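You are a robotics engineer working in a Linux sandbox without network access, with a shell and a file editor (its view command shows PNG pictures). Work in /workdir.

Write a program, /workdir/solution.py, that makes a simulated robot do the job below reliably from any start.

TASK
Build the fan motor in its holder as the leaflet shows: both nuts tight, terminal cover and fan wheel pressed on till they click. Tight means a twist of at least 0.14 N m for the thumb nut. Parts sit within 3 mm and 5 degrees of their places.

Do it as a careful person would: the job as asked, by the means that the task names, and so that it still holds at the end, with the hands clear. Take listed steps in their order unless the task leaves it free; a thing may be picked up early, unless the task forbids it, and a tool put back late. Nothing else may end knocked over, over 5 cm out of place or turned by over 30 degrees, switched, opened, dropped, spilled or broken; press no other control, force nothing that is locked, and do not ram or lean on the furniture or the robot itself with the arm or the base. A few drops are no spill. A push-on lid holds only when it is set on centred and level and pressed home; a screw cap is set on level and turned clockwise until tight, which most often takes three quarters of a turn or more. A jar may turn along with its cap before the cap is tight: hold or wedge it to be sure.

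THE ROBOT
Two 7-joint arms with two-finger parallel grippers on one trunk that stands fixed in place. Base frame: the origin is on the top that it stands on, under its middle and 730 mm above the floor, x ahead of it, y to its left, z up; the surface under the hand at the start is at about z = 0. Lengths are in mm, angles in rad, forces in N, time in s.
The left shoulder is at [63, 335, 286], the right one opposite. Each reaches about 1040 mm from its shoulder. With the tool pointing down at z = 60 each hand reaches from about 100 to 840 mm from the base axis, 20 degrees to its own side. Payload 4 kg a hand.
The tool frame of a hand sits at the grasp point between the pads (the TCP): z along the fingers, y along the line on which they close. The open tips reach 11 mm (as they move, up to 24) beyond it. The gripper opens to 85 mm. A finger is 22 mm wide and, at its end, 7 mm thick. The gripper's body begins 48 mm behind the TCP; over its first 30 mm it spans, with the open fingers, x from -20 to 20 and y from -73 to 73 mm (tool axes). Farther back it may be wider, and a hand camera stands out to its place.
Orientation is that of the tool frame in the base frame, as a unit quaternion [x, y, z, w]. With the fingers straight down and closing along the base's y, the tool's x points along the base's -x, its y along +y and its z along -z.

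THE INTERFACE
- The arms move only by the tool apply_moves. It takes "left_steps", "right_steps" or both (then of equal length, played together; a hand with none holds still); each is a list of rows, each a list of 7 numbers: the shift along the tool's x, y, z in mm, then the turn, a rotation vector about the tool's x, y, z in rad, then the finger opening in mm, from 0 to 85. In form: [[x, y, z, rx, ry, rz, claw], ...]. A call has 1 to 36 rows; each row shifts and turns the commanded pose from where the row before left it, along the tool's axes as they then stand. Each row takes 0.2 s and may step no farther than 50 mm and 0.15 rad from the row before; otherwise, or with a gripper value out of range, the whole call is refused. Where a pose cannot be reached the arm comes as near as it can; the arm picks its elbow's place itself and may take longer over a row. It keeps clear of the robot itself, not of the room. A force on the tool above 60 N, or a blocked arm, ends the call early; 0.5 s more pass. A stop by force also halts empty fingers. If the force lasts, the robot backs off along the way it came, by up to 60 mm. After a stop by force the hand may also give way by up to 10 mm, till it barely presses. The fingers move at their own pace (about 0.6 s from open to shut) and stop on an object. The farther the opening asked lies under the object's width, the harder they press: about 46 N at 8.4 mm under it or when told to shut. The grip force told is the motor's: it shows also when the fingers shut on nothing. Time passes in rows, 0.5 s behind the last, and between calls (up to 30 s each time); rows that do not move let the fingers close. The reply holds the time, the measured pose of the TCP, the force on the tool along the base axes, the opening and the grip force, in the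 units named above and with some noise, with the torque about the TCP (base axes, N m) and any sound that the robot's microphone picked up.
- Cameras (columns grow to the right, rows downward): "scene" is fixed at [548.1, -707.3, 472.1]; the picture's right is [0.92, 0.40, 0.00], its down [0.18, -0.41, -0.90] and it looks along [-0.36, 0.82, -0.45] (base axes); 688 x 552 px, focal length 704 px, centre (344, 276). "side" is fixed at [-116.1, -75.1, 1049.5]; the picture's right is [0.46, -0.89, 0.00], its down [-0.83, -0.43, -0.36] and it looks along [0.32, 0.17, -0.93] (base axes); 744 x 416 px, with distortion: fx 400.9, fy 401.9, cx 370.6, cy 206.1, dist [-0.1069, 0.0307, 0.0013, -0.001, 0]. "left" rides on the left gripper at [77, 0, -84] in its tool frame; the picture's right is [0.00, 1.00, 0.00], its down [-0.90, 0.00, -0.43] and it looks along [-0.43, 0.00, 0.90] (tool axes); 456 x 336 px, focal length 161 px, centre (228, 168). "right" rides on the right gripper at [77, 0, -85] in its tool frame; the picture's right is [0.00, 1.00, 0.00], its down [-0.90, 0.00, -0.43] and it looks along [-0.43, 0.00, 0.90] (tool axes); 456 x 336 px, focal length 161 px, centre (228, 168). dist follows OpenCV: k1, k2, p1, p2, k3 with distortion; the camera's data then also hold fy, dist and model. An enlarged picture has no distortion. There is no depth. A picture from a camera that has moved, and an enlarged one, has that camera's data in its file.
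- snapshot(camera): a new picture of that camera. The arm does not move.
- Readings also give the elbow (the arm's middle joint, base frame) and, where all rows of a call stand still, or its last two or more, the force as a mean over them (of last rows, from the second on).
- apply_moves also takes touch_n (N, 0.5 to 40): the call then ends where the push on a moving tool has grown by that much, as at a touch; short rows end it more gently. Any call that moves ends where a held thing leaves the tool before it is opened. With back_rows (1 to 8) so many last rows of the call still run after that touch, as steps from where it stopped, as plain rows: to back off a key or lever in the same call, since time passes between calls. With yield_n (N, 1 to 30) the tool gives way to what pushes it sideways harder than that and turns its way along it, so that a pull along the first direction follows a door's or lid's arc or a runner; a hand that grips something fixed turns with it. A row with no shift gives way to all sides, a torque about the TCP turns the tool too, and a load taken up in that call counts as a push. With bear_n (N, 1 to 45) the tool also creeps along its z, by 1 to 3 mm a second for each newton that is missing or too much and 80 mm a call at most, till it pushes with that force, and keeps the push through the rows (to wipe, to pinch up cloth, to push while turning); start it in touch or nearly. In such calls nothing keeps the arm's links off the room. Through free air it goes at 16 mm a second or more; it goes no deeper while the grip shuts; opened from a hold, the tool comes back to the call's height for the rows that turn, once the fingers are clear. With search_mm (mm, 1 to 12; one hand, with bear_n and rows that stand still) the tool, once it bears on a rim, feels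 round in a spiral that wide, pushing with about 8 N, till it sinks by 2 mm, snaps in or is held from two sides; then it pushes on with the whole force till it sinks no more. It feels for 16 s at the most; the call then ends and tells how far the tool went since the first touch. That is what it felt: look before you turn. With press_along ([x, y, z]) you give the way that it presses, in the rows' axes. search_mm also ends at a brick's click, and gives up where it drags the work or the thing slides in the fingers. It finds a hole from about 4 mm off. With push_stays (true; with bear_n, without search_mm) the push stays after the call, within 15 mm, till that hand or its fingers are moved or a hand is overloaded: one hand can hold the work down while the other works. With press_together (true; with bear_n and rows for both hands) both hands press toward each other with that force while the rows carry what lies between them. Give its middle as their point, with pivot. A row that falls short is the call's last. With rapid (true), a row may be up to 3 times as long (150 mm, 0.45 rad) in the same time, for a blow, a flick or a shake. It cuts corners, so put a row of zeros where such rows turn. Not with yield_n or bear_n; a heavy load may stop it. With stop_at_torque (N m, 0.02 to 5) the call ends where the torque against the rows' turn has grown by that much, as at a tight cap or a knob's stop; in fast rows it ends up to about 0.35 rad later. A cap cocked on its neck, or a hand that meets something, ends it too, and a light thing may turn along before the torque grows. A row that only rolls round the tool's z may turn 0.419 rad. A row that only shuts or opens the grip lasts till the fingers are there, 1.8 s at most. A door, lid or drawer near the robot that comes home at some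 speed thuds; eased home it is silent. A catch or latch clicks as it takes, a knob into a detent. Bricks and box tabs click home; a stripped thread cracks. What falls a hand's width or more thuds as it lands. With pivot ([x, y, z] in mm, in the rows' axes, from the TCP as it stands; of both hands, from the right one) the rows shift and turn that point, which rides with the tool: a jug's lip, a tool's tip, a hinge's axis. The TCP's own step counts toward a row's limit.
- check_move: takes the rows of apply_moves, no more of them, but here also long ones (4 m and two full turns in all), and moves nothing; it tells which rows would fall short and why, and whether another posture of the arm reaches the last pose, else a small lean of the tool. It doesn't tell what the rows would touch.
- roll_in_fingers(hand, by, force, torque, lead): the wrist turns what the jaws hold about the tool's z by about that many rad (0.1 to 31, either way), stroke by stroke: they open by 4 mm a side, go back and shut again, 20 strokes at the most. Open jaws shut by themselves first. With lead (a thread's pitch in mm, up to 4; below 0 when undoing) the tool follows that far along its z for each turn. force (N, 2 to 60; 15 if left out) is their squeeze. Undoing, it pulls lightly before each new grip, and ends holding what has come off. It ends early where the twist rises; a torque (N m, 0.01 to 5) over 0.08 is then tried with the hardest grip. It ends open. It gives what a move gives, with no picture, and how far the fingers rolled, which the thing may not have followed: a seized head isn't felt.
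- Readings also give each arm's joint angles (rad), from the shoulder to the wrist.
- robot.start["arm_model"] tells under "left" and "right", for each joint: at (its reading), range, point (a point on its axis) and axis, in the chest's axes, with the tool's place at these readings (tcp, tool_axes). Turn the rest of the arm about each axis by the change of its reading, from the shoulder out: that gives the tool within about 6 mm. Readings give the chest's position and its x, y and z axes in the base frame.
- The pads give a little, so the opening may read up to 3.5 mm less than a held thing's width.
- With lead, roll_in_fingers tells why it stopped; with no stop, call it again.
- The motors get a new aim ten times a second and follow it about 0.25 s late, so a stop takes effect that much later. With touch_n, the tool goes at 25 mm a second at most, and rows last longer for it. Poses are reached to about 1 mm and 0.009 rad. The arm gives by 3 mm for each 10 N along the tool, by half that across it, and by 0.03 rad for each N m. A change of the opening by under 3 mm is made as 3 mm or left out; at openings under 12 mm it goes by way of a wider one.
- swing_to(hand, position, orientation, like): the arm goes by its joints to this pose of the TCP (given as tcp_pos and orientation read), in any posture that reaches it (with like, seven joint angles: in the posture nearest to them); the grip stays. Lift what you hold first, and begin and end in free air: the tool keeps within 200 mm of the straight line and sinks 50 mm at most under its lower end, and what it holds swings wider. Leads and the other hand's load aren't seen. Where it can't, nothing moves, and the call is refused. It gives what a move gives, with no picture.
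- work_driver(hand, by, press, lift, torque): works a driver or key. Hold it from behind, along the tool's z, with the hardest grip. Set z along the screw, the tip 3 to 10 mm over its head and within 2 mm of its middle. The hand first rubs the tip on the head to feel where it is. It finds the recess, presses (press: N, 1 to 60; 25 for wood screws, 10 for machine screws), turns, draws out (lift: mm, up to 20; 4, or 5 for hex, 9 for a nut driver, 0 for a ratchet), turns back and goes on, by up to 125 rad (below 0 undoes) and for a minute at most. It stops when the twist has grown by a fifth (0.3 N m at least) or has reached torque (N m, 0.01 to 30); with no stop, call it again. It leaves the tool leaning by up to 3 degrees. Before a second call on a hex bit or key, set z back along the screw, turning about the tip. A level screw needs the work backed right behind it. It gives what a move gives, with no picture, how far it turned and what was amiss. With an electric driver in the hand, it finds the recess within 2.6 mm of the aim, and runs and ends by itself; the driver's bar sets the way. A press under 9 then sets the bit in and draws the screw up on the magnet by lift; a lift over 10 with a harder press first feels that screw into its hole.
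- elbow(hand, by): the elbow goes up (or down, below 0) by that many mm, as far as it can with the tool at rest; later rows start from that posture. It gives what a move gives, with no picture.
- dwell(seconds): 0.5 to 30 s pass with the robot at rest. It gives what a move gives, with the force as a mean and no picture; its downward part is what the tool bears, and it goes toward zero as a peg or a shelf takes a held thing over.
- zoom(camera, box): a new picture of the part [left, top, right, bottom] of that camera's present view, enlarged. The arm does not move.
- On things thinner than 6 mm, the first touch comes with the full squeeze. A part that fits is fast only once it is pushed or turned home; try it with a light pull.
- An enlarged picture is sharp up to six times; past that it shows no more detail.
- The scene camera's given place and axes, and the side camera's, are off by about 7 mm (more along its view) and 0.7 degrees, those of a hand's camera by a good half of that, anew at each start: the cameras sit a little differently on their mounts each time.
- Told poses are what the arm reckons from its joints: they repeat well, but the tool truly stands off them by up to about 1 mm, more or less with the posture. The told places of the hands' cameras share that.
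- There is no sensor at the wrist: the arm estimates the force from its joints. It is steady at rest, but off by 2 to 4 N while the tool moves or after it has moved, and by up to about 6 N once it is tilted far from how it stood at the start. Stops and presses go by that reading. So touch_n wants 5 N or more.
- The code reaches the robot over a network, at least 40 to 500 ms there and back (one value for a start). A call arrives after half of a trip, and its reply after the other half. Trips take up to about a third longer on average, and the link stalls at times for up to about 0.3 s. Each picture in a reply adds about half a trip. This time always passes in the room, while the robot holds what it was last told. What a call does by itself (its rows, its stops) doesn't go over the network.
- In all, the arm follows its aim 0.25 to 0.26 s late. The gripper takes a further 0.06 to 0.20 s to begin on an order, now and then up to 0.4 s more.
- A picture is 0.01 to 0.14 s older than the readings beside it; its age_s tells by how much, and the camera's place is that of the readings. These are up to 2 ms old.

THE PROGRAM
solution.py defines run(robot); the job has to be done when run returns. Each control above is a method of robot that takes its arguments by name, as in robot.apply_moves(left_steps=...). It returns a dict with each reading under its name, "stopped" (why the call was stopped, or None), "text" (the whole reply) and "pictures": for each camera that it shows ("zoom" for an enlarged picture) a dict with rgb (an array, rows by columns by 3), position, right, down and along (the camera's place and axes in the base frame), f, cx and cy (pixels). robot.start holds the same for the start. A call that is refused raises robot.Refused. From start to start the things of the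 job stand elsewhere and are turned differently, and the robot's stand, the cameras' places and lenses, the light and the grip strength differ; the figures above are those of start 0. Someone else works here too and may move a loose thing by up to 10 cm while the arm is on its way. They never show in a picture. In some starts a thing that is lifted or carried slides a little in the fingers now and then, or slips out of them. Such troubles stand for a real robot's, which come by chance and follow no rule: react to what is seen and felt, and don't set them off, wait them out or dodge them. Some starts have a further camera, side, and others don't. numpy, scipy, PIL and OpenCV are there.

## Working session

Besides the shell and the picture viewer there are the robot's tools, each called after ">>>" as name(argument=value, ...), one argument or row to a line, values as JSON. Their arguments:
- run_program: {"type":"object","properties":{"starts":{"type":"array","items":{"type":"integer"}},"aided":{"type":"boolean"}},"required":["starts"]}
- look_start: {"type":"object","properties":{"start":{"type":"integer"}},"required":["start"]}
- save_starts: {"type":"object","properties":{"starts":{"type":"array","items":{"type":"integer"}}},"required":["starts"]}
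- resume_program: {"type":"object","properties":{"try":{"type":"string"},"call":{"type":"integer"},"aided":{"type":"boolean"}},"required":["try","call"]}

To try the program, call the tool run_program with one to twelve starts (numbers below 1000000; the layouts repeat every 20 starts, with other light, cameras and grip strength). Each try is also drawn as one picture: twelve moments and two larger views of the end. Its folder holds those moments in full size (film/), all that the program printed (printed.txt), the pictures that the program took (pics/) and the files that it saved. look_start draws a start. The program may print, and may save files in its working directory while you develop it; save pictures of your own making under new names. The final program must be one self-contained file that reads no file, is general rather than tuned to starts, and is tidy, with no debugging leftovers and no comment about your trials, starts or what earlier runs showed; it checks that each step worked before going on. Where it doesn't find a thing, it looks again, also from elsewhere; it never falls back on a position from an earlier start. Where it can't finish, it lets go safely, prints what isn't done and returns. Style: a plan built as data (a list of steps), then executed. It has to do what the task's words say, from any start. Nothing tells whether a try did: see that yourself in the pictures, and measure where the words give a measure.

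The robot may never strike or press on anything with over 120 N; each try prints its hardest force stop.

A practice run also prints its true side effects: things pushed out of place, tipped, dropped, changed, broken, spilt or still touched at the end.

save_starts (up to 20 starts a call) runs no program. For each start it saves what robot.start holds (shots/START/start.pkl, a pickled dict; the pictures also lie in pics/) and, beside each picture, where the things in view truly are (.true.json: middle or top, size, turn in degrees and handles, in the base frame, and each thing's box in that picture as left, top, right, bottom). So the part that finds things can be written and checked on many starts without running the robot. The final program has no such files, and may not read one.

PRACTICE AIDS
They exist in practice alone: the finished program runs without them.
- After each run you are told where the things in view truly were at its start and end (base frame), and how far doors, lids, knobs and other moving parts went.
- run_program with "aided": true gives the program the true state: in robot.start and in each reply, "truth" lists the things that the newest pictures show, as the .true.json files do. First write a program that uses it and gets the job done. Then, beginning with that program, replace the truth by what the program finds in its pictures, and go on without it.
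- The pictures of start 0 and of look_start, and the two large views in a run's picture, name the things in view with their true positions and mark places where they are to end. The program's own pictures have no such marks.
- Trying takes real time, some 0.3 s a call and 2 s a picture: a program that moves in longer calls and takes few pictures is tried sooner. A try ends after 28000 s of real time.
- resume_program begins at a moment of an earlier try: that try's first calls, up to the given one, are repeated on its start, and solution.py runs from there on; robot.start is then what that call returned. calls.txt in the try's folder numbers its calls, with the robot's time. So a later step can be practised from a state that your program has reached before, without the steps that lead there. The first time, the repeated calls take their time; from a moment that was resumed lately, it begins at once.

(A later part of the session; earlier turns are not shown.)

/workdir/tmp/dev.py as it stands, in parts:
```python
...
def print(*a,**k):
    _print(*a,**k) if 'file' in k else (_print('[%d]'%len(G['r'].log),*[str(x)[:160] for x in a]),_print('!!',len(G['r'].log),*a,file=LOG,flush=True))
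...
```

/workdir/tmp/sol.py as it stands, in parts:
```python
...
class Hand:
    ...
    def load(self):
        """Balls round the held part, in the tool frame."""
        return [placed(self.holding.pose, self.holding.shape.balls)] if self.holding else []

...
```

>>> run_program(
  starts=[45,46,47,48,49,50,51,52,53,54,55,56],
  aided=false,
)

```text
start 45: the program ran to its end; ended at 1037 s after 483 calls; force stops 0; side effects: none; picture: runs/027_start45/film.png
truly, at the start (base frame, mm): rubber bush middle [157.0, -47.0, 6.0], turned -90.0 degrees; blue spacer middle [147.0, 66.0, 10.0], turned -58.0 degrees; rubber bush middle [154.0, -94.0, 6.0], turned -4.0 degrees; blue spacer middle [80.0, -204.0, 10.0], turned 124.0 degrees; grey bearing bridge middle [151.0, 267.0, 7.0], turned -138.0 degrees; stator middle [348.0, 232.0, 15.0], turned 113.0 degrees; rotor middle [82.0, 66.0, 38.0], turned -161.0 degrees; orange thrust collar middle [87.0, -68.0, 4.0], turned -146.0 degrees; gold bearing strap middle [71.0, -148.0, 6.0], turned -25.0 degrees; thumb nut middle [470.0, -187.0, 10.0], turned -39.0 degrees; thumb nut middle [14.0, -212.0, 10.0], turned -84.0 degrees; terminal cover middle [218.0, -72.0, 7.0], turned -30.0 degrees; fan wheel middle [295.0, -167.0, 24.0], turned -84.0 degrees; leaflet middle [561.0, 105.0, 133.0], turned -84.0 degrees; blue microswitch middle [318.0, -375.0, 6.0], turned -82.0 degrees; yellow latch lever middle [255.0, -378.0, 7.0], turned -96.0 degrees
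truly, at the end (base frame, mm): rubber bush middle [239.0, 89.0, 20.0], turned -90.0 degrees; blue spacer middle [238.0, 88.0, 63.0], turned -71.0 degrees; rubber bush middle [239.0, 32.0, 20.0], turned 17.0 degrees; blue spacer middle [239.0, 33.0, 63.0], turned 158.0 degrees; grey bearing bridge middle [239.0, 61.0, 33.0], turned -90.0 degrees; stator middle [258.0, 60.0, 55.0], turned -90.0 degrees; rotor middle [239.0, 60.0, 62.0], turned -128.0 degrees; orange thrust collar middle [239.0, 61.0, 68.0], turned -130.0 degrees; gold bearing strap middle [239.0, 60.0, 78.0], turned 90.0 degrees; thumb nut middle [239.0, 88.0, 91.0], turned 3.0 degrees; thumb nut middle [239.0, 32.0, 91.0], turned -89.0 degrees; terminal cover middle [285.0, 61.0, 70.0], turned -89.0 degrees; fan wheel middle [239.0, 64.0, 111.0], turned 82.0 degrees
[327] screw tight nut: the nut is not tight yet

start 46: the program ran to its end; ended at 1024 s after 477 calls; force stops 0; side effects: none; picture: runs/027_start46/film.png
truly, at the start (base frame, mm): rubber bush middle [263.0, -193.0, 6.0], turned 14.0 degrees; blue spacer middle [141.0, -223.0, 10.0], turned -28.0 degrees; rubber bush middle [201.0, -136.0, 6.0], turned -7.0 degrees; blue spacer middle [394.0, 119.0, 10.0], turned -179.0 degrees; grey bearing bridge middle [480.0, 266.0, 7.0], turned -19.0 degrees; stator middle [281.0, 339.0, 15.0], turned 63.0 degrees; rotor middle [115.0, 261.0, 38.0], turned 17.0 degrees; orange thrust collar middle [274.0, -94.0, 4.0], turned 155.0 degrees; gold bearing strap middle [160.0, 182.0, 6.0], turned -109.0 degrees; thumb nut middle [190.0, 28.0, 10.0], turned -176.0 degrees; thumb nut middle [197.0, -242.0, 10.0], turned -83.0 degrees; terminal cover middle [180.0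, -61.0, 7.0], turned -97.0 degrees; fan wheel middle [441.0, -289.0, 24.0], turned -70.0 degrees; fuse carton middle [639.0, -310.0, 18.0], turned -84.0 degrees; leaflet middle [674.0, -22.0, 133.0], turned -93.0 degrees; blue microswitch middle [418.0, -425.0, 6.0], turned -82.0 degrees
truly, at the end (base frame, mm): rubber bush middle [339.0, -18.0, 20.0], turned 26.0 degrees; blue spacer middle [339.0, -17.0, 63.0], turned -132.0 degrees; rubber bush middle [339.0, 38.0, 20.0], turned -8.0 degrees; blue spacer middle [338.0, 38.0, 63.0], turned 166.0 degrees; grey bearing bridge middle [339.0, 10.0, 33.0], turned -90.0 degrees; stator middle [357.0, 11.0, 55.0], turned -90.0 degrees; rotor middle [339.0, 11.0, 62.0], turned -149.0 degrees; orange thrust collar middle [339.0, 10.0, 68.0], turned 169.0 degrees; gold bearing strap middle [339.0, 11.0, 78.0], turned -90.0 degrees; thumb nut middle [338.0, 38.0, 91.0], turned 130.0 degrees; thumb nut middle [339.0, -18.0, 91.0], turned -140.0 degrees; terminal cover middle [384.0, 11.0, 70.0], turned -90.0 degrees; fan wheel middle [336.0, 13.0, 111.0], turned 138.0 degrees
[385] screw tight nut: the nut is not tight yet

start 47: the program ran to its end; ended at 1212 s after 573 calls; force stops 0; side effects: none; picture: runs/027_start47/film.png
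truly, at the start (base frame, mm): rubber bush middle [449.0, -132.0, 6.0], turned -141.0 degrees; blue spacer middle [371.0, 113.0, 10.0], turned 87.0 degrees; rubber bush middle [293.0, 224.0, 6.0], turned -135.0 degrees; blue spacer middle [251.0, 21.0, 10.0], turned 69.0 degrees; grey bearing bridge middle [467.0, 88.0, 7.0], turned 106.0 degrees; stator middle [55.0, 219.0, 15.0], turned -5.0 degrees; rotor middle [367.0, 168.0, 38.0], turned 165.0 degrees; orange thrust collar middle [214.0, 9.0, 4.0], turned 174.0 degrees; gold bearing strap middle [390.0, -141.0, 6.0], turned 53.0 degrees; thumb nut middle [485.0, -28.0, 10.0], turned 28.0 degrees; thumb nut middle [497.0, -131.0, 10.0], turned -90.0 degrees; terminal cover middle [218.0, 58.0, 7.0], turned -50.0 degrees; fan wheel middle [84.0, -185.0, 24.0], turned 166.0 degrees; fan bracket middle [354.0, 10.0, 49.0], turned -90.0 degrees; fuse carton middle [639.0, -310.0, 18.0], turned -84.0 degrees; leaflet middle [641.0, 9.0, 133.0], turned -89.0 degrees
truly, at the end (base frame, mm): rubber bush middle [339.0, 37.0, 20.0], turned 23.0 degrees; blue spacer middle [339.0, 37.0, 63.0], turned 70.0 degrees; rubber bush middle [339.0, -19.0, 20.0], turned -154.0 degrees; blue spacer middle [339.0, -18.0, 63.0], turned 70.0 degrees; grey bearing bridge middle [339.0, 9.0, 33.0], turned 90.0 degrees; stator middle [358.0, 9.0, 55.0], turned -90.0 degrees; rotor middle [339.0, 9.0, 62.0], turned 30.0 degrees; orange thrust collar middle [339.0, 9.0, 68.0], turned -170.0 degrees; gold bearing strap middle [339.0, 9.0, 78.0], turned 90.0 degrees; thumb nut middle [339.0, -19.0, 91.0], turned 4.0 degrees; thumb nut middle [339.0, 37.0, 91.0], turned -89.0 degrees; terminal cover middle [385.0, 9.0, 70.0], turned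 -89.0 degrees; fan wheel middle [339.0, 13.0, 111.0], turned 98.0 degrees
[225] slide on spacer: the fingers missed the spacer

start 48: the program ran to its end; ended at 1314 s after 561 calls; force stops 0; side effects: none; picture: runs/027_start48/film.png
truly, at the start (base frame, mm): rubber bush middle [358.0, 266.0, 6.0], turned 140.0 degrees; blue spacer middle [281.0, -128.0, 10.0], turned 159.0 degrees; rubber bush middle [290.0, 285.0, 6.0], turned -38.0 degrees; blue spacer middle [311.0, -1.0, 10.0], turned 125.0 degrees; grey bearing bridge middle [161.0, 365.0, 7.0], turned 40.0 degrees; stator middle [453.0, -12.0, 15.0], turned 75.0 degrees; rotor middle [459.0, 278.0, 38.0], turned 32.0 degrees; orange thrust collar middle [479.0, 194.0, 4.0], turned -103.0 degrees; gold bearing strap middle [159.0, 80.0, 6.0], turned -38.0 degrees; thumb nut middle [203.0, 234.0, 10.0], turned -119.0 degrees; thumb nut middle [113.0, -72.0, 10.0], turned -102.0 degrees; terminal cover middle [258.0, -12.0, 7.0], turned 162.0 degrees; fan wheel middle [458.0, -189.0, 24.0], turned 76.0 degrees; fan bracket middle [354.0, 110.0, 49.0], turned -90.0 degrees; roller carton middle [639.0, 460.0, 28.0], turned -97.0 degrees; leaflet middle [626.0, 144.0, 133.0], turned -92.0 degrees
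truly, at the end (base frame, mm): rubber bush middle [339.0, 138.0, 20.0], turned 141.0 degrees; blue spacer middle [339.0, 82.0, 63.0], turned -34.0 degrees; rubber bush middle [339.0, 81.0, 20.0], turned -113.0 degrees; blue spacer middle [339.0, 137.0, 63.0], turned 141.0 degrees; grey bearing bridge middle [339.0, 109.0, 33.0], turned -90.0 degrees; stator middle [358.0, 110.0, 55.0], turned -89.0 degrees; rotor middle [339.0, 109.0, 62.0], turned 3.0 degrees; orange thrust collar middle [339.0, 109.0, 68.0], turned -131.0 degrees; gold bearing strap middle [339.0, 110.0, 78.0], turned 90.0 degrees; thumb nut middle [339.0, 81.0, 91.0], turned -110.0 degrees; thumb nut middle [339.0, 137.0, 91.0], turned -50.0 degrees; terminal cover middle [385.0, 110.0, 70.0], turned 91.0 degrees; fan wheel middle [339.0, 106.0, 111.0], turned -92.0 degrees
[468] slide on fan: the fingers missed the fan

start 49: the program ran to its end; ended at 1484 s after 603 calls; force stops 0; side effects: none; picture: runs/027_start49/film.png
truly, at the start (base frame, mm): rubber bush middle [180.0, 133.0, 6.0], turned -149.0 degrees; blue spacer middle [435.0, 138.0, 10.0], turned -168.0 degrees; rubber bush middle [365.0, 309.0, 6.0], turned -11.0 degrees; blue spacer middle [428.0, 92.0, 10.0], turned 36.0 degrees; grey bearing bridge middle [170.0, 1.0, 7.0], turned 32.0 degrees; stator middle [385.0, 216.0, 15.0], turned 169.0 degrees; rotor middle [225.0, 311.0, 38.0], turned -50.0 degrees; orange thrust collar middle [257.0, 176.0, 4.0], turned -179.0 degrees; gold bearing strap middle [46.0, -241.0, 6.0], turned -162.0 degrees; thumb nut middle [301.0, 195.0, 10.0], turned -100.0 degrees; thumb nut middle [324.0, -64.0, 10.0], turned 162.0 degrees; terminal cover middle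 [382.0, -117.0, 7.0], turned 103.0 degrees; fan wheel middle [325.0, -230.0, 24.0], turned 41.0 degrees; leaflet middle [582.0, 37.0, 133.0], turned -85.0 degrees; fan bracket middle [304.0, 60.0, 49.0], turned -90.0 degrees; roller carton middle [589.0, 410.0, 28.0], turned -97.0 degrees
truly, at the end (base frame, mm): rubber bush middle [289.0, 32.0, 20.0], turned 2.0 degrees; blue spacer middle [289.0, 32.0, 63.0], turned 131.0 degrees; rubber bush middle [288.0, 88.0, 20.0], turned -85.0 degrees; blue spacer middle [288.0, 88.0, 63.0], turned 22.0 degrees; grey bearing bridge middle [288.0, 60.0, 33.0], turned 90.0 degrees; stator middle [307.0, 60.0, 55.0], turned -90.0 degrees; rotor middle [288.0, 60.0, 62.0], turned 55.0 degrees; orange thrust collar middle [288.0, 60.0, 68.0], turned -27.0 degrees; gold bearing strap middle [288.0, 60.0, 78.0], turned -90.0 degrees; thumb nut middle [288.0, 32.0, 91.0], turned 167.0 degrees; thumb nut middle [288.0, 88.0, 91.0], turned -78.0 degrees; terminal cover middle [334.0, 59.0, 70.0], turned -91.0 degrees; fan wheel middle [289.0, 64.0, 111.0], turned 76.0 degrees
[95] slide on bush: the fingers missed the bush
[315] slide on strap: there is no free way for the left hand

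start 50: the program ran to its end; ended at 1202 s after 527 calls; force stops 0; side effects: none; picture: runs/027_start50/film.png
truly, at the start (base frame, mm): rubber bush middle [327.0, 224.0, 6.0], turned -124.0 degrees; blue spacer middle [137.0, -177.0, 10.0], turned -90.0 degrees; rubber bush middle [355.0, 355.0, 6.0], turned -118.0 degrees; blue spacer middle [321.0, -100.0, 10.0], turned -117.0 degrees; grey bearing bridge middle [498.0, 95.0, 7.0], turned -89.0 degrees; stator middle [454.0, 228.0, 15.0], turned -80.0 degrees; rotor middle [218.0, 226.0, 38.0], turned 160.0 degrees; orange thrust collar middle [494.0, -142.0, 4.0], turned 16.0 degrees; gold bearing strap middle [218.0, -229.0, 6.0], turned 135.0 degrees; thumb nut middle [283.0, -171.0, 10.0], turned -88.0 degrees; thumb nut middle [213.0, -4.0, 10.0], turned 77.0 degrees; terminal cover middle [260.0, -122.0, 7.0], turned -95.0 degrees; fan wheel middle [420.0, -253.0, 24.0], turned 79.0 degrees; fan bracket middle [354.0, 10.0, 49.0], turned -90.0 degrees; blue microswitch middle [418.0, -425.0, 6.0], turned -82.0 degrees; leaflet middle [649.0, 0.0, 133.0], turned -94.0 degrees
truly, at the end (base frame, mm): rubber bush middle [339.0, -17.0, 20.0], turned -114.0 degrees; blue spacer middle [339.0, -17.0, 63.0], turned -115.0 degrees; rubber bush middle [339.0, 39.0, 20.0], turned 157.0 degrees; blue spacer middle [339.0, 38.0, 63.0], turned -102.0 degrees; grey bearing bridge middle [340.0, 10.0, 33.0], turned -90.0 degrees; stator middle [358.0, 10.0, 55.0], turned -90.0 degrees; rotor middle [339.0, 10.0, 62.0], turned -94.0 degrees; orange thrust collar middle [339.0, 10.0, 68.0], turned 62.0 degrees; gold bearing strap middle [339.0, 10.0, 78.0], turned 90.0 degrees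; thumb nut middle [339.0, -18.0, 91.0], turned -26.0 degrees; thumb nut middle [339.0, 38.0, 91.0], turned 61.0 degrees; terminal cover middle [385.0, 10.0, 70.0], turned -92.0 degrees; fan wheel middle [338.0, 14.0, 111.0], turned 117.0 degrees
[343] slide on nut: stopped (right hand): the held thing left the tool; the commanded pose is now the measured one

start 51: the program ran to its end; ended at 1963 s after 829 calls; force stops 0; side effects: none; picture: runs/027_start51/film.png
truly, at the start (base frame, mm): rubber bush middle [259.0, 112.0, 6.0], turned -71.0 degrees; blue spacer middle [37.0, -229.0, 10.0], turned 172.0 degrees; rubber bush middle [338.0, 88.0, 6.0], turned 61.0 degrees; blue spacer middle [355.0, -150.0, 10.0], turned 67.0 degrees; grey bearing bridge middle [104.0, 183.0, 7.0], turned -178.0 degrees; stator middle [458.0, 138.0, 15.0], turned 26.0 degrees; rotor middle [544.0, 217.0, 38.0], turned 10.0 degrees; orange thrust collar middle [421.0, -189.0, 4.0], turned 104.0 degrees; gold bearing strap middle [479.0, 4.0, 6.0], turned -132.0 degrees; thumb nut middle [185.0, -107.0, 10.0], turned -102.0 degrees; thumb nut middle [224.0, -56.0, 10.0], turned 70.0 degrees; terminal cover middle [442.0, -153.0, 7.0], turned 82.0 degrees; fan wheel middle [334.0, -327.0, 24.0], turned 155.0 degrees; leaflet middle [639.0, -84.0, 133.0], turned -86.0 degrees; fuse carton middle [639.0, -360.0, 18.0], turned -84.0 degrees; fan bracket middle [354.0, -40.0, 49.0], turned -90.0 degrees
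truly, at the end (base frame, mm): rubber bush middle [338.0, -68.0, 20.0], turned -69.0 degrees; blue spacer middle [339.0, -68.0, 63.0], turned -43.0 degrees; rubber bush middle [338.0, -12.0, 20.0], turned 47.0 degrees; blue spacer middle [338.0, -12.0, 63.0], turned -113.0 degrees; grey bearing bridge middle [338.0, -41.0, 33.0], turned -90.0 degrees; stator middle [357.0, -41.0, 55.0], turned -90.0 degrees; rotor middle [338.0, -41.0, 62.0], turned -92.0 degrees; orange thrust collar middle [338.0, -41.0, 68.0], turned 116.0 degrees; gold bearing strap middle [338.0, -41.0, 78.0], turned -90.0 degrees; thumb nut middle [338.0, -69.0, 91.0], turned -85.0 degrees; thumb nut middle [338.0, -13.0, 91.0], turned 9.0 degrees; terminal cover middle [384.0, -41.0, 70.0], turned 90.0 degrees; fan wheel middle [335.0, -42.0, 111.0], turned -156.0 degrees
[217] slide on spacer: stopped (left hand): the held thing left the tool; the commanded pose is now the measured one
[381] slide on spacer: the fingers missed the spacer
[495] slide on strap: stopped in row 3 (left hand): the held thing left the tool; the commanded pose is now the measured one
[644] slide on nut: stopped (left hand): the held thing left the tool; the commanded pose is now the measured one

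start 52: the program ran to its end; ended at 1836 s after 757 calls; force stops 0; side effects: none; picture: runs/027_start52/film.png
truly, at the start (base frame, mm): rubber bush middle [279.0, 203.0, 6.0], turned -176.0 degrees; blue spacer middle [403.0, -209.0, 10.0], turned 41.0 degrees; rubber bush middle [425.0, -106.0, 6.0], turned -142.0 degrees; blue spacer middle [198.0, -324.0, 10.0], turned 118.0 degrees; grey bearing bridge middle [197.0, 293.0, 7.0], turned -63.0 degrees; stator middle [128.0, -39.0, 15.0], turned -140.0 degrees; rotor middle [477.0, 201.0, 38.0], turned 3.0 degrees; orange thrust collar middle [277.0, 128.0, 4.0], turned 174.0 degrees; gold bearing strap middle [226.0, 49.0, 6.0], turned 102.0 degrees; thumb nut middle [368.0, 183.0, 10.0], turned 110.0 degrees; thumb nut middle [373.0, -160.0, 10.0], turned 7.0 degrees; terminal cover middle [226.0, -24.0, 7.0], turned 17.0 degrees; fan wheel middle [182.0, -192.0, 24.0], turned -120.0 degrees; roller carton middle [639.0, 360.0, 28.0], turned -97.0 degrees; fuse carton middle [639.0, -310.0, 18.0], turned -84.0 degrees; leaflet middle [645.0, 19.0, 133.0], turned -81.0 degrees
truly, at the end (base frame, mm): rubber bush middle [339.0, -17.0, 20.0], turned 167.0 degrees; blue spacer middle [338.0, 38.0, 63.0], turned -100.0 degrees; rubber bush middle [339.0, 38.0, 20.0], turned 35.0 degrees; blue spacer middle [339.0, -17.0, 63.0], turned 116.0 degrees; grey bearing bridge middle [339.0, 11.0, 33.0], turned 90.0 degrees; stator middle [357.0, 10.0, 55.0], turned -89.0 degrees; rotor middle [339.0, 10.0, 62.0], turned -130.0 degrees; orange thrust collar middle [339.0, 10.0, 68.0], turned 159.0 degrees; gold bearing strap middle [339.0, 11.0, 78.0], turned 91.0 degrees; thumb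 nut middle [339.0, 38.0, 91.0], turned 36.0 degrees; thumb nut middle [339.0, -18.0, 91.0], turned 117.0 degrees; terminal cover middle [384.0, 11.0, 70.0], turned -88.0 degrees; fan wheel middle [338.0, 7.0, 111.0], turned -98.0 degrees
[124] slide on bridge: stopped (right hand): the held thing left the tool; the commanded pose is now the measured one
[229]   REFUSED swing_to it found no way there; nothing moved
[231]   REFUSED swing_to it found no way there; nothing moved
[401] slide on spacer: the fingers missed the spacer
[614] screw tight nut: the nut is not tight yet

start 53: the program ran to its end; ended at 1089 s after 456 calls; force stops 0; side effects: none; picture: runs/027_start53/film.png
truly, at the start (base frame, mm): rubber bush middle [378.0, 241.0, 6.0], turned -155.0 degrees; blue spacer middle [171.0, 126.0, 10.0], turned -48.0 degrees; rubber bush middle [178.0, -2.0, 6.0], turned 149.0 degrees; blue spacer middle [266.0, 81.0, 10.0], turned 2.0 degrees; grey bearing bridge middle [449.0, 161.0, 7.0], turned -38.0 degrees; stator middle [154.0, 231.0, 15.0], turned -23.0 degrees; rotor middle [478.0, -52.0, 38.0], turned -139.0 degrees; orange thrust collar middle [348.0, -249.0, 4.0], turned -83.0 degrees; gold bearing strap middle [307.0, -209.0, 6.0], turned -84.0 degrees; thumb nut middle [197.0, -325.0, 10.0], turned -77.0 degrees; thumb nut middle [395.0, -232.0, 10.0], turned 104.0 degrees; terminal cover middle [215.0, -89.0, 7.0], turned -17.0 degrees; fan wheel middle [413.0, -377.0, 24.0], turned -164.0 degrees; fuse carton middle [639.0, -410.0, 18.0], turned -84.0 degrees; blue microswitch middle [418.0, -525.0, 6.0], turned -82.0 degrees; lamp carton middle [744.0, -410.0, 48.0], turned -90.0 degrees
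truly, at the end (base frame, mm): rubber bush middle [340.0, -118.0, 20.0], turned 159.0 degrees; blue spacer middle [339.0, -117.0, 63.0], turned -70.0 degrees; rubber bush middle [339.0, -62.0, 20.0], turned 156.0 degrees; blue spacer middle [339.0, -62.0, 63.0], turned -34.0 degrees; grey bearing bridge middle [339.0, -90.0, 33.0], turned -89.0 degrees; stator middle [359.0, -89.0, 55.0], turned -89.0 degrees; rotor middle [339.0, -90.0, 62.0], turned 162.0 degrees; orange thrust collar middle [339.0, -90.0, 68.0], turned -9.0 degrees; gold bearing strap middle [340.0, -90.0, 78.0], turned -89.0 degrees; thumb nut middle [340.0, -118.0, 91.0], turned -131.0 degrees; thumb nut middle [339.0, -62.0, 91.0], turned 97.0 degrees; terminal cover middle [386.0, -89.0, 70.0], turned -89.0 degrees; fan wheel middle [338.0, -93.0, 111.0], turned -111.0 degrees

start 54: the program ran to its end; ended at 1099 s after 485 calls; force stops 0; side effects: none; picture: runs/027_start54/film.png
truly, at the start (base frame, mm): rubber bush middle [269.0, 116.0, 6.0], turned 50.0 degrees; blue spacer middle [351.0, 161.0, 10.0], turned -138.0 degrees; rubber bush middle [229.0, -20.0, 6.0], turned -35.0 degrees; blue spacer middle [152.0, -76.0, 10.0], turned -131.0 degrees; grey bearing bridge middle [121.0, 197.0, 7.0], turned 102.0 degrees; stator middle [454.0, 175.0, 15.0], turned 56.0 degrees; rotor middle [230.0, 177.0, 38.0], turned -163.0 degrees; orange thrust collar middle [101.0, -226.0, 4.0], turned -121.0 degrees; gold bearing strap middle [193.0, 55.0, 6.0], turned 53.0 degrees; thumb nut middle [318.0, -130.0, 10.0], turned -143.0 degrees; thumb nut middle [215.0, -210.0, 10.0], turned 136.0 degrees; terminal cover middle [127.0, 39.0, 7.0], turned -31.0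 degrees; fan wheel middle [360.0, -262.0, 24.0], turned 72.0 degrees; fan bracket middle [354.0, 10.0, 49.0], turned -90.0 degrees; leaflet middle [651.0, -13.0, 133.0], turned -88.0 degrees; fuse carton middle [639.0, -310.0, 18.0], turned -84.0 degrees
truly, at the end (base frame, mm): rubber bush middle [339.0, -18.0, 20.0], turned 51.0 degrees; blue spacer middle [339.0, 38.0, 63.0], turned -155.0 degrees; rubber bush middle [339.0, 38.0, 20.0], turned -77.0 degrees; blue spacer middle [339.0, -18.0, 63.0], turned 123.0 degrees; grey bearing bridge middle [339.0, 10.0, 33.0], turned -89.0 degrees; stator middle [358.0, 11.0, 55.0], turned -89.0 degrees; rotor middle [339.0, 10.0, 62.0], turned -4.0 degrees; orange thrust collar middle [339.0, 10.0, 68.0], turned 25.0 degrees; gold bearing strap middle [339.0, 10.0, 78.0], turned 90.0 degrees; thumb nut middle [339.0, 38.0, 91.0], turned -171.0 degrees; thumb nut middle [339.0, -18.0, 91.0], turned 22.0 degrees; terminal cover middle [385.0, 11.0, 70.0], turned -89.0 degrees; fan wheel middle [338.0, 14.0, 111.0], turned 105.0 degrees
[395] screw tight nut: the nut is not tight yet

start 55: the program ran to its end; ended at 1121 s after 528 calls; force stops 0; side effects: none; picture: runs/027_start55/film.png
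truly, at the start (base frame, mm): rubber bush middle [309.0, 208.0, 6.0], turned -150.0 degrees; blue spacer middle [104.0, 85.0, 10.0], turned -177.0 degrees; rubber bush middle [445.0, 66.0, 6.0], turned -57.0 degrees; blue spacer middle [387.0, -11.0, 10.0], turned -96.0 degrees; grey bearing bridge middle [390.0, 240.0, 7.0], turned -180.0 degrees; stator middle [118.0, 183.0, 15.0], turned -107.0 degrees; rotor middle [244.0, 179.0, 38.0], turned 115.0 degrees; orange thrust collar middle [232.0, -302.0, 4.0], turned -39.0 degrees; gold bearing strap middle [158.0, 76.0, 6.0], turned -84.0 degrees; thumb nut middle [347.0, -156.0, 10.0], turned -43.0 degrees; thumb nut middle [326.0, -230.0, 10.0], turned -35.0 degrees; terminal cover middle [407.0, -96.0, 7.0], turned -152.0 degrees; fan wheel middle [195.0, -154.0, 24.0], turned -108.0 degrees; leaflet middle [589.0, 100.0, 133.0], turned -93.0 degrees; fan bracket middle [304.0, 60.0, 49.0], turned -90.0 degrees; fuse carton middle [589.0, -260.0, 18.0], turned -84.0 degrees
truly, at the end (base frame, mm): rubber bush middle [289.0, 32.0, 20.0], turned 127.0 degrees; blue spacer middle [288.0, 88.0, 63.0], turned 167.0 degrees; rubber bush middle [289.0, 87.0, 20.0], turned -104.0 degrees; blue spacer middle [289.0, 32.0, 63.0], turned 10.0 degrees; grey bearing bridge middle [289.0, 60.0, 33.0], turned 90.0 degrees; stator middle [308.0, 60.0, 55.0], turned -89.0 degrees; rotor middle [288.0, 60.0, 62.0], turned -169.0 degrees; orange thrust collar middle [289.0, 60.0, 68.0], turned -22.0 degrees; gold bearing strap middle [289.0, 60.0, 78.0], turned -89.0 degrees; thumb nut middle [289.0, 88.0, 91.0], turned -53.0 degrees; thumb nut middle [289.0, 32.0, 91.0], turned -28.0 degrees; terminal cover middle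 [335.0, 61.0, 70.0], turned -88.0 degrees; fan wheel middle [289.0, 56.0, 111.0], turned -84.0 degrees
[98] slide on bush: stopped (left hand): the held thing left the tool; the commanded pose is now the measured one

start 56: the program ran to its end; ended at 1175 s after 534 calls; force stops 0; side effects: none; picture: runs/027_start56/film.png
truly, at the start (base frame, mm): rubber bush middle [232.0, -109.0, 6.0], turned -85.0 degrees; blue spacer middle [196.0, -301.0, 10.0], turned -87.0 degrees; rubber bush middle [170.0, -87.0, 6.0], turned -149.0 degrees; blue spacer middle [85.0, -44.0, 10.0], turned -81.0 degrees; grey bearing bridge middle [188.0, 29.0, 7.0], turned -97.0 degrees; stator middle [397.0, 220.0, 15.0], turned 32.0 degrees; rotor middle [214.0, 319.0, 38.0], turned -15.0 degrees; orange thrust collar middle [143.0, -136.0, 4.0], turned 44.0 degrees; gold bearing strap middle [409.0, -113.0, 6.0], turned 120.0 degrees; thumb nut middle [397.0, 106.0, 10.0], turned -61.0 degrees; thumb nut middle [276.0, -179.0, 10.0], turned -116.0 degrees; terminal cover middle [151.0, -357.0, 7.0], turned -76.0 degrees; fan wheel middle [322.0, -299.0, 24.0], turned 158.0 degrees; leaflet middle [622.0, 62.0, 133.0], turned -91.0 degrees; fuse carton middle [589.0, -310.0, 18.0], turned -84.0 degrees; fan bracket middle [304.0, 10.0, 49.0], turned -90.0 degrees
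truly, at the end (base frame, mm): rubber bush middle [289.0, -18.0, 20.0], turned -68.0 degrees; blue spacer middle [288.0, 38.0, 63.0], turned -108.0 degrees; rubber bush middle [289.0, 38.0, 20.0], turned -152.0 degrees; blue spacer middle [289.0, -18.0, 63.0], turned 11.0 degrees; grey bearing bridge middle [289.0, 10.0, 33.0], turned -90.0 degrees; stator middle [307.0, 10.0, 55.0], turned -89.0 degrees; rotor middle [289.0, 10.0, 62.0], turned 122.0 degrees; orange thrust collar middle [289.0, 10.0, 68.0], turned 72.0 degrees; gold bearing strap middle [289.0, 10.0, 78.0], turned -89.0 degrees; thumb nut middle [289.0, 38.0, 91.0], turned 128.0 degrees; thumb nut middle [289.0, -18.0, 91.0], turned 65.0 degrees; terminal cover middle [334.0, 10.0, 70.0], turned 92.0 degrees; fan wheel middle [290.0, 7.0, 111.0], turned -65.0 degrees
```

```bash
cd /workdir && ls runs/027_start45 && for r in runs/027_start*; do echo "== $r: $(tail -1 $r/trace.txt)"; grep -E "screw_tight|press_home|snap|crack|thud" $r/trace.txt | cut -c1-230; done | head -120
```

```text
calls.txt
film
film.png
log.pkl
pics
printed.txt
solution.py
states.pkl
trace.txt
== runs/027_start45: END t 1036.5 cpu 32.42 MB 221
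   > 438 press_home {'touch_n': 8} at [  0.5  46.1 103.1] F [ 0.6 -1.8  3.7] w 0.0  the force on the tool changed by as much as was asked; the   
   > 439 press_home {'bear_n': 22} at [  0.8  46.  101.4] F [-1.7  1.2 22.3] w 0.0  snap 
   > 471 press_home {'touch_n': 8} at [ -0.4   0.4 161.7] F [-1.5 -0.5 -0.2] w 0.0  the force on the tool changed by as much as was asked; the   
   > 472 press_home {'bear_n': 22} at [ -1.1   1.  161.3] F [-2.4 -2.9 21.8] w 0.0   
   > 473 press_home {'bear_n': 30} at [ -1.4   1.  161.2] F [-3.2 -4.9 29.9] w 0.0   
   > 474 press_home {'bear_n': 38} at [ -1.5   1.1 161.1] F [-4.1 -7.1 37.8] w 0.0   
   > 475 press_home {'bear_n': 45} at [ -1.4   1.  160.2] F [-3.1 -8.6 46.3] w 0.0  snap 
== runs/027_start46: END t 1023.7 cpu 30.26 MB 222
   > 435 press_home {'touch_n': 8} at [  0.5  46.6 102.2] F [-2.2  1.9  2.4] w 0.0  the force on the tool changed by as much as was asked; the   
   > 436 press_home {'bear_n': 22} at [  0.1  47.  100.5] F [-3.9  4.8 21.8] w 0.0  snap 
   > 468 press_home {'touch_n': 8} at [ -0.2   0.8 160.6] F [-0.9  1.   0.5] w 0.0  the force on the tool changed by as much as was asked; the   
   > 469 press_home {'bear_n': 22} at [ -1.4   1.2 160.1] F [-3.3 -2.6 22.2] w 0.0   
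   > 470 press_home {'bear_n': 30} at [ -1.2   1.3 159.3] F [-5.  -4.9 30.4] w 0.0  snap 
== runs/027_start47: END t 1212.3 cpu 46.15 MB 232
   > 530 press_home {'touch_n': 8} at [ -0.1  46.1 103.1] F [0.  0.3 3.5] w 0.0  the force on the tool changed by as much as was asked; the   
   > 531 press_home {'bear_n': 22} at [ -0.5  46.5 102.7] F [-2.6 -3.7 21.7] w 0.0   
   > 532 press_home {'bear_n': 30} at [ -0.1  46.7 101.3] F [-4.7 -6.2 31.1] w 0.0  snap 
   > 564 press_home {'touch_n': 8} at [  0.1   0.4 160.7] F [1.  0.9 2.5] w 0.0  the force on the tool changed by as much as was asked; the   
   > 565 press_home {'bear_n': 22} at [  0.5   0.6 160.3] F [-0.7  3.8 21.5] w 0.0   
   > 566 press_home {'bear_n': 30} at [  0.5   1.  159.4] F [-4.   6.8 30.5] w 0.0  snap 
== runs/027_start48: END t 1313.7 cpu 47.5 MB 236
   > 458 press_home {'touch_n': 8} at [ -0.5  46.4 103.3] F [0.6 0.  0.7] w 0.0  the force on the tool changed by as much as was asked; the   
   > 459 press_home {'bear_n': 22} at [ -0.2  46.4 101.6] F [-2.9 -7.4 22.8] w 0.0  snap 
   > 553 press_home {'touch_n': 8} at [ -0.6   0.1 160.7] F [ 1.3 -1.1  0.1] w 0.0  the force on the tool changed by as much as was asked; the   
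   > 554 press_home {'bear_n': 22} at [ -1.5   0.3 159.4] F [-0.8 -4.3 21. ] w 0.0  snap 
== runs/027_start49: END t 1484.2 cpu 81.49 MB 228
   > 563 press_home {'touch_n': 8} at [ -0.3  46.7 103.3] F [-1.3 -0.6  1.1] w 0.0  the force on the tool changed by as much as was asked; the   
   > 564 press_home {'bear_n': 22} at [ -0.3  47.3 101.4] F [-2.6 -4.8 21.7] w 0.0  snap 
   > 594 press_home {'touch_n': 8} at [ -0.4   0.4 160.7] F [-1.2 -0.2 -1.1] w 0.0  the force on the tool changed by as much as was asked; the   
   > 595 press_home {'bear_n': 22} at [ -1.3   0.7 160.3] F [-3.3 -3.8 22.2] w 0.0   
   > 596 press_home {'bear_n': 30} at [ -1.4   1.  159.4] F [-4.6 -5.4 28.7] w 0.0  snap 
== runs/027_start50: END t 1201.9 cpu 42.14 MB 232
   > 343 follow {} at [122.7 -25.4  96. ] F [-0.5 -0.3  0.1] w 15.7  the held thing left the tool; the commanded pose is now the thud stopped (right hand): the held thing left the tool; the commanded pose is now the measured one
   > 487 press_home {'touch_n': 8} at [ -0.4  45.9 102.2] F [-0.8 -0.8  1.1] w 0.0  the force on the tool changed by as much as was asked; the   
   > 488 press_home {'bear_n': 22} at [ -0.2  46.4 100.9] F [-5.2 -5.5 22. ] w 0.0  snap 
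   > 518 press_home {'touch_n': 8} at [ -0.6  -0.2 161. ] F [-0.8 -0.3 -0.2] w 0.0  the force on the tool changed by as much as was asked; the   
   > 519 press_home {'bear_n': 22} at [ -1.2   0.5 160.7] F [-4.7 -3.8 22.4] w 0.0   
   > 520 press_home {'bear_n': 30} at [ -1.1   0.2 159.6] F [-6.3 -6.  31. ] w 0.0  snap 
== runs/027_start51: END t 1962.6 cpu 124.49 MB 239
   > 217 follow {} at [ 89.7 -78.9 101.2] F [ 0.2  1.4 -1.1] w 6.3  the held thing left the tool; the commanded pose is now the thud stopped (left hand): the held thing left the tool; the commanded pose is now the measured one
   > 644 follow {} at [ 59.1 -94.1  95.4] F [0.  1.8 0.7] w 15.1  the held thing left the tool; the commanded pose is now the thud stopped (left hand): the held thing left the tool; the commanded pose is now the measured one
   > 790 press_home {'touch_n': 8} at [ -0.5  46.4 102.1] F [1.2 1.9 4. ] w 0.0  the force on the tool changed by as much as was asked; the   
   > 791 press_home {'bear_n': 22} at [ -0.3  47.3 100.7] F [-1.3 -1.  22.1] w 0.0  snap 
   > 821 press_home {'touch_n': 8} at [ -0.2   0.5 160.2] F [-1.   0.2  3.1] w 0.0  the force on the tool changed by as much as was asked; the   
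   > 822 press_home {'bear_n': 22} at [ -0.7   1.1 159. ] F [-3.7 -2.1 21.1] w 0.0  snap 
== runs/027_start52: END t 1835.8 cpu 114.05 MB 342
   > 124 follow {} at [-269.3 -127.7   90.7] F [0.6 1.  0.1] w 15.2  the held thing left the tool; the commanded pose is now the thud stopped (right hand): the held thing left the tool; the commanded pose is now the measured one
   > 715 lower {'bear_n': 14} at [ 0.8 45.3 63.9] F [ 0.7 -1.3  1. ] w 12.8  it sank and bears again, or is held from two sides; the com snap the left tool went since the first touch: [-0.6, -0.5, -6.4]
   > 748 press_home {'touch_n': 8} at [ -0.2  -0.1 160.7] F [-2.5  0.6  1.9] w 0.0  the force on the tool changed by as much as was asked; the   
   > 749 press_home {'bear_n': 22} at [  0.2   0.4 160.3] F [-5.9  4.8 21.5] w 0.0   
   > 750 press_home {'bear_n': 30} at [  0.3   0.3 159.4] F [-7.7  7.1 31.3] w 0.0  snap 
== runs/027_start53: END t 1088.7 cpu 29.54 MB 221
   > 413 press_home {'touch_n': 8} at [  0.5  46.  102.8] F [ 1.7 -1.2  4. ] w 0.0  the force on the tool changed by as much as was asked; the   
   > 414 press_home {'bear_n': 22} at [  0.3  46.2 102.1] F [-1.1  3.1 21.5] w 0.0   
   > 415 press_home {'bear_n': 30} at [  0.1  46.4 101.2] F [-4.6  7.3 30.4] w 0.0  snap 
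   > 446 press_home {'touch_n': 8} at [  0.    0.4 160.2] F [-0.3  0.7  0.5] w 0.0  the force on the tool changed by as much as was asked; the   
   > 447 press_home {'bear_n': 22} at [ -1.5   1.9 160.1] F [-2.5 -0.6 21.5] w 0.0   
   > 448 press_home {'bear_n': 30} at [ -1.8   2.2 160. ] F [-4.1 -1.9 30.2] w 0.0   
   > 449 press_home {'bear_n': 38} at [ -1.4   2.  158.9] F [-5.2 -3.9 36.7] w 0.0  snap 
== runs/027_start54: END t 1099.1 cpu 31.98 MB 220
   > 445 press_home {'touch_n': 8} at [  0.3  46.2 102.9] F [-1.2 -3.2  0.2] w 0.0  the force on the tool changed by as much as was asked; the   
   > 446 press_home {'bear_n': 22} at [  0.5  46.6 101.2] F [-4.3 -7.4 22. ] w 0.0  snap 
   > 476 press_home {'touch_n': 8} at [  0.    0.2 161. ] F [-1.  -1.2  0.5] w 0.0  the force on the tool changed by as much as was asked; the   
   > 477 press_home {'bear_n': 22} at [ -1.5   1.5 160.7] F [-1.5 -4.3 21.9] w 0.0   
   > 478 press_home {'bear_n': 30} at [ -1.2   1.4 159.6] F [-4.2 -6.  30.8] w 0.0  snap 
== runs/027_start55: END t 1120.5 cpu 46.69 MB 228
   > 98 follow {} at [-61.5  24.3 106.1] F [-1.  -0.6 -1.6] w 10.4  the held thing left the tool; the commanded pose is now the thud stopped (left hand): the held thing left the tool; the commanded pose is now the measured one
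   > 485 press_home {'touch_n': 8} at [ -0.6  46.2 102.8] F [ 0.3 -0.5  2.6] w 0.0  the force on the tool changed by as much as was asked; the   
   > 486 press_home {'bear_n': 22} at [ -1.   46.3 102.3] F [-2.7 -4.9 21.1] w 0.0   
   > 487 press_home {'bear_n': 30} at [ -1.1  46.3 101.2] F [-3.7 -7.5 30.3] w 0.0  snap 
   > 518 press_home {'touch_n': 8} at [  0.6   0.2 160.6] F [-0.1 -0.5 -0.3] w 0.0  the force on the tool changed by as much as was asked; the   
   > 519 press_home {'bear_n': 22} at [  1.    0.7 160.3] F [-1.6  2.3 21.7] w 0.0   
   > 520 press_home {'bear_n': 30} at [  1.    0.9 160. ] F [-1.6  2.6 27.8] w 0.0   
   > 521 press_home {'bear_n': 38} at [  1.1   1.  159.3] F [-4.4  5.5 38.2] w 0.0  snap 
== runs/027_start56: END t 1175.1 cpu 43.28 MB 222
   > 493 press_home {'touch_n': 8} at [  0.1  46.4 102.3] F [-1.  -0.8  1.8] w 0.0  the force on the tool changed by as much as was asked; the   
   > 494 press_home {'bear_n': 22} at [  0.2  46.6 100.6] F [-2.2  2.1 22.6] w 0.0  snap 
   > 526 press_home {'touch_n': 8} at [ -0.6   0.5 160.6] F [-0.2 -2.2  0.4] w 0.0  the force on the tool changed by as much as was asked; the   
   > 527 press_home {'bear_n': 22} at [ -1.2   0.4 159.3] F [-1.8 -4.3 22.2] w 0.0  snap 
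```

View /workdir/runs/027_start52/film.png

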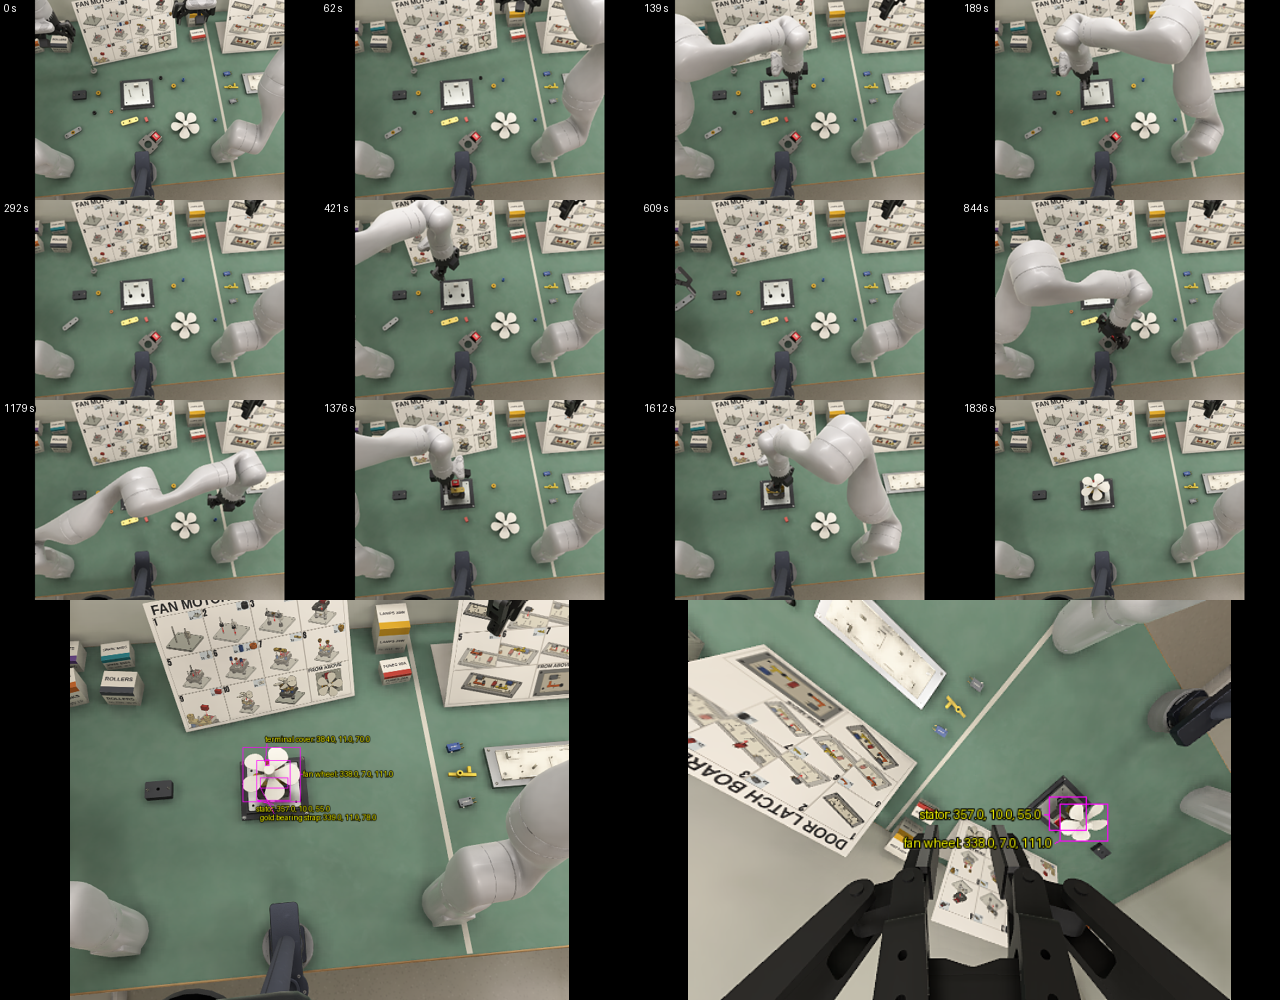

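```bash
cd /workdir && python - <<'E'
import pickle,glob,numpy as np
for r in sorted(glob.glob('runs/027_start*')):
    L=pickle.load(open(r+'/log.pkl','rb'))['log']
    for i,c in enumerate(L):
        if c['name']=='roll_in_fingers':
            q=c['reply']; s=c['kw']['hand']
            ex=[l for l in q['text'].split('\n') if not l.startswith(('left','right','time','chest'))]
            print(r[-2:],i+1,s[0],q[s+'_ft_torque'],round(q[s+'_tcp_pos'][2],1),' '.join(ex)[:200])
E
for r in 45 46 52 54; do echo == $r; grep -B8 -A8 "not tight" runs/027_start$r/trace.txt | cut -c1-150 | grep -E "height|!!|STEP"; done; ls tmp/*.png | head -50
```

```text
45 323 r [-0.26, -0.17, 0.04] 116.2 fingers rolled: 0.803 strokes: 1
45 343 r [-0.37, -0.23, 0.08] 116.2 fingers rolled: 0.035 strokes: 2 stopped: the twist at the wrist rose to the torque asked for
45 405 l [0.33, -0.12, 0.1] 116.6 fingers rolled: 0.035 strokes: 2 stopped: the twist at the wrist rose to the torque asked for
46 323 r [-0.16, 0.15, 0.01] 116.9 fingers rolled: 0.017 strokes: 2 stopped: the twist at the wrist rose to the torque asked for
46 381 l [0.07, 0.06, -0.03] 116.1 fingers rolled: 0.803 strokes: 1
46 401 l [0.08, -0.1, -0.08] 116.9 fingers rolled: 0.349 strokes: 2 stopped: the twist at the wrist rose to the torque asked for
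47 437 r [-0.14, 0.08, -0.05] 116.9 fingers rolled: 0.017 strokes: 2 stopped: the twist at the wrist rose to the torque asked for
47 496 r [-0.17, -0.05, -0.1] 116.0 fingers rolled: 0.017 strokes: 2 stopped: the twist at the wrist rose to the torque asked for
48 361 l [-0.02, -0.15, 0.17] 116.2 fingers rolled: 0.017 strokes: 2 stopped: the twist at the wrist rose to the torque asked for
48 424 r [0.04, 0.13, 0.02] 115.9 fingers rolled: 0.017 strokes: 2 stopped: the twist at the wrist rose to the torque asked for
49 466 r [0.15, -0.1, -0.06] 117.1 fingers rolled: 0.0 strokes: 2 stopped: the twist at the wrist rose to the torque asked for
49 530 l [0.09, 0.32, 0.06] 116.4 fingers rolled: 0.017 strokes: 2 stopped: the twist at the wrist rose to the torque asked for
50 327 l [0.11, 0.29, -0.02] 117.0 fingers rolled: 0.017 strokes: 2 stopped: the twist at the wrist rose to the torque asked for
50 454 r [-0.13, -0.1, 0.09] 117.2 fingers rolled: 0.017 strokes: 2 stopped: the twist at the wrist rose to the torque asked for
51 628 r [-0.1, -0.11, -0.12] 116.6 fingers rolled: 0.017 strokes: 2 stopped: the twist at the wrist rose to the torque asked for
51 756 l [-0.07, 0.06, 0.09] 116.6 fingers rolled: 0.017 strokes: 2 stopped: the twist at the wrist rose to the torque asked for
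52 610 l [-0.16, -0.2, 0.05] 117.1 fingers rolled: 0.803 strokes: 1
52 630 l [-0.19, -0.08, 0.06] 116.7 fingers rolled: 0.035 strokes: 2 stopped: the twist at the wrist rose to the torque asked for
52 692 r [-0.01, 0.01, -0.02] 116.8 fingers rolled: 0.017 strokes: 2 stopped: the twist at the wrist rose to the torque asked for
53 318 r [-0.11, 0.17, -0.05] 116.2 fingers rolled: 0.017 strokes: 2 stopped: the twist at the wrist rose to the torque asked for
53 380 l [0.03, 0.06, 0.08] 115.5 fingers rolled: 0.0 strokes: 2 stopped: the twist at the wrist rose to the torque asked for
54 335 r [0.41, -0.27, 0.05] 115.6 fingers rolled: 0.017 strokes: 2 stopped: the twist at the wrist rose to the torque asked for
54 391 l [-0.08, 0.07, -0.03] 116.4 fingers rolled: 0.803 strokes: 1
54 411 l [0.01, 0.03, -0.04] 116.1 fingers rolled: 0.017 strokes: 2 stopped: the twist at the wrist rose to the torque asked for
55 389 r [0.04, 0.13, -0.27] 116.5 fingers rolled: 0.035 strokes: 2 stopped: the twist at the wrist rose to the torque asked for
55 453 r [0.1, 0.05, -0.22] 116.2 fingers rolled: 0.035 strokes: 2 stopped: the twist at the wrist rose to the torque asked for
56 362 l [0.07, 0.18, -0.04] 115.9 fingers rolled: 0.035 strokes: 2 stopped: the twist at the wrist rose to the torque asked for
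56 424 r [0.1, 0.24, -0.26] 116.1 fingers rolled: 0.017 strokes: 2 stopped: the twist at the wrist rose to the torque asked for
== 45
     height 4.11
   fit height_on_motor nut pic 327 [-0.14  0.01 -0.32] [-0.   0.1  0. ] sup 0.87 113
   fit height_on_motor nut pic 327 [-0.14  0.01 -0.32] [-0.   0.1  0. ] sup 0.87 113
     height -0.32
!! 327 screw tight nut: the nut is not tight yet
   fit height_on_motor nut pic 333 [-0.28 -0.06 -0.25] [ 0.1 -0.1  0. ] sup 0.95 114
   fit height_on_motor nut pic 333 [-0.28 -0.06 -0.25] [ 0.1 -0.1  0. ] sup 0.95 114
     height -0.25
== 46
     height 3.75
   fit height_on_motor nut pic 385 [-0.09 -0.11 -0.87] [ 0.  -0.1  0. ] sup 0.93 114
   fit height_on_motor nut pic 385 [-0.09 -0.11 -0.87] [ 0.  -0.1  0. ] sup 0.93 114
     height -0.87
!! 385 screw tight nut: the nut is not tight yet
   fit height_on_motor nut pic 391 [-0.09 -0.06 -0.88] [ 0.1 -0.   0. ] sup 0.88 113
   fit height_on_motor nut pic 391 [-0.09 -0.06 -0.88] [ 0.1 -0.   0. ] sup 0.88 113
     height -0.88
== 52
     height 3.61
   fit height_on_motor nut pic 614 [-0.05  0.   -0.38] [ 0. -0.  0.] sup 0.91 113
   fit height_on_motor nut pic 614 [-0.05  0.   -0.38] [ 0. -0.  0.] sup 0.91 113
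     height -0.38
!! 614 screw tight nut: the nut is not tight yet
   fit height_on_motor nut pic 620 [ 0.09 -0.03 -0.3 ] [ 0.1 -0.   0. ] sup 0.9 113
   fit height_on_motor nut pic 620 [ 0.09 -0.03 -0.3 ] [ 0.1 -0.   0. ] sup 0.9 113
     height -0.3
== 54
     height 3.42
   fit height_on_motor nut pic 395 [-0.05 -0.14 -1.42] [ 0.1 -0.   0. ] sup 0.85 114
   fit height_on_motor nut pic 395 [-0.05 -0.14 -1.42] [ 0.1 -0.   0. ] sup 0.85 114
     height -1.42
!! 395 screw tight nut: the nut is not tight yet
   fit height_on_motor nut pic 401 [-0.08 -0.05 -1.04] [0.1 0.  0. ] sup 0.85 113
   fit height_on_motor nut pic 401 [-0.08 -0.05 -1.04] [0.1 0.  0. ] sup 0.85 113
     height -1.04
tmp/leaf0.png
tmp/leaf1.png
tmp/leaf2.png
tmp/m.png
tmp/m1.png
tmp/sheet0.png
tmp/sheet12.png
tmp/sheet16.png
tmp/sheet4.png
tmp/sheet8.png
```

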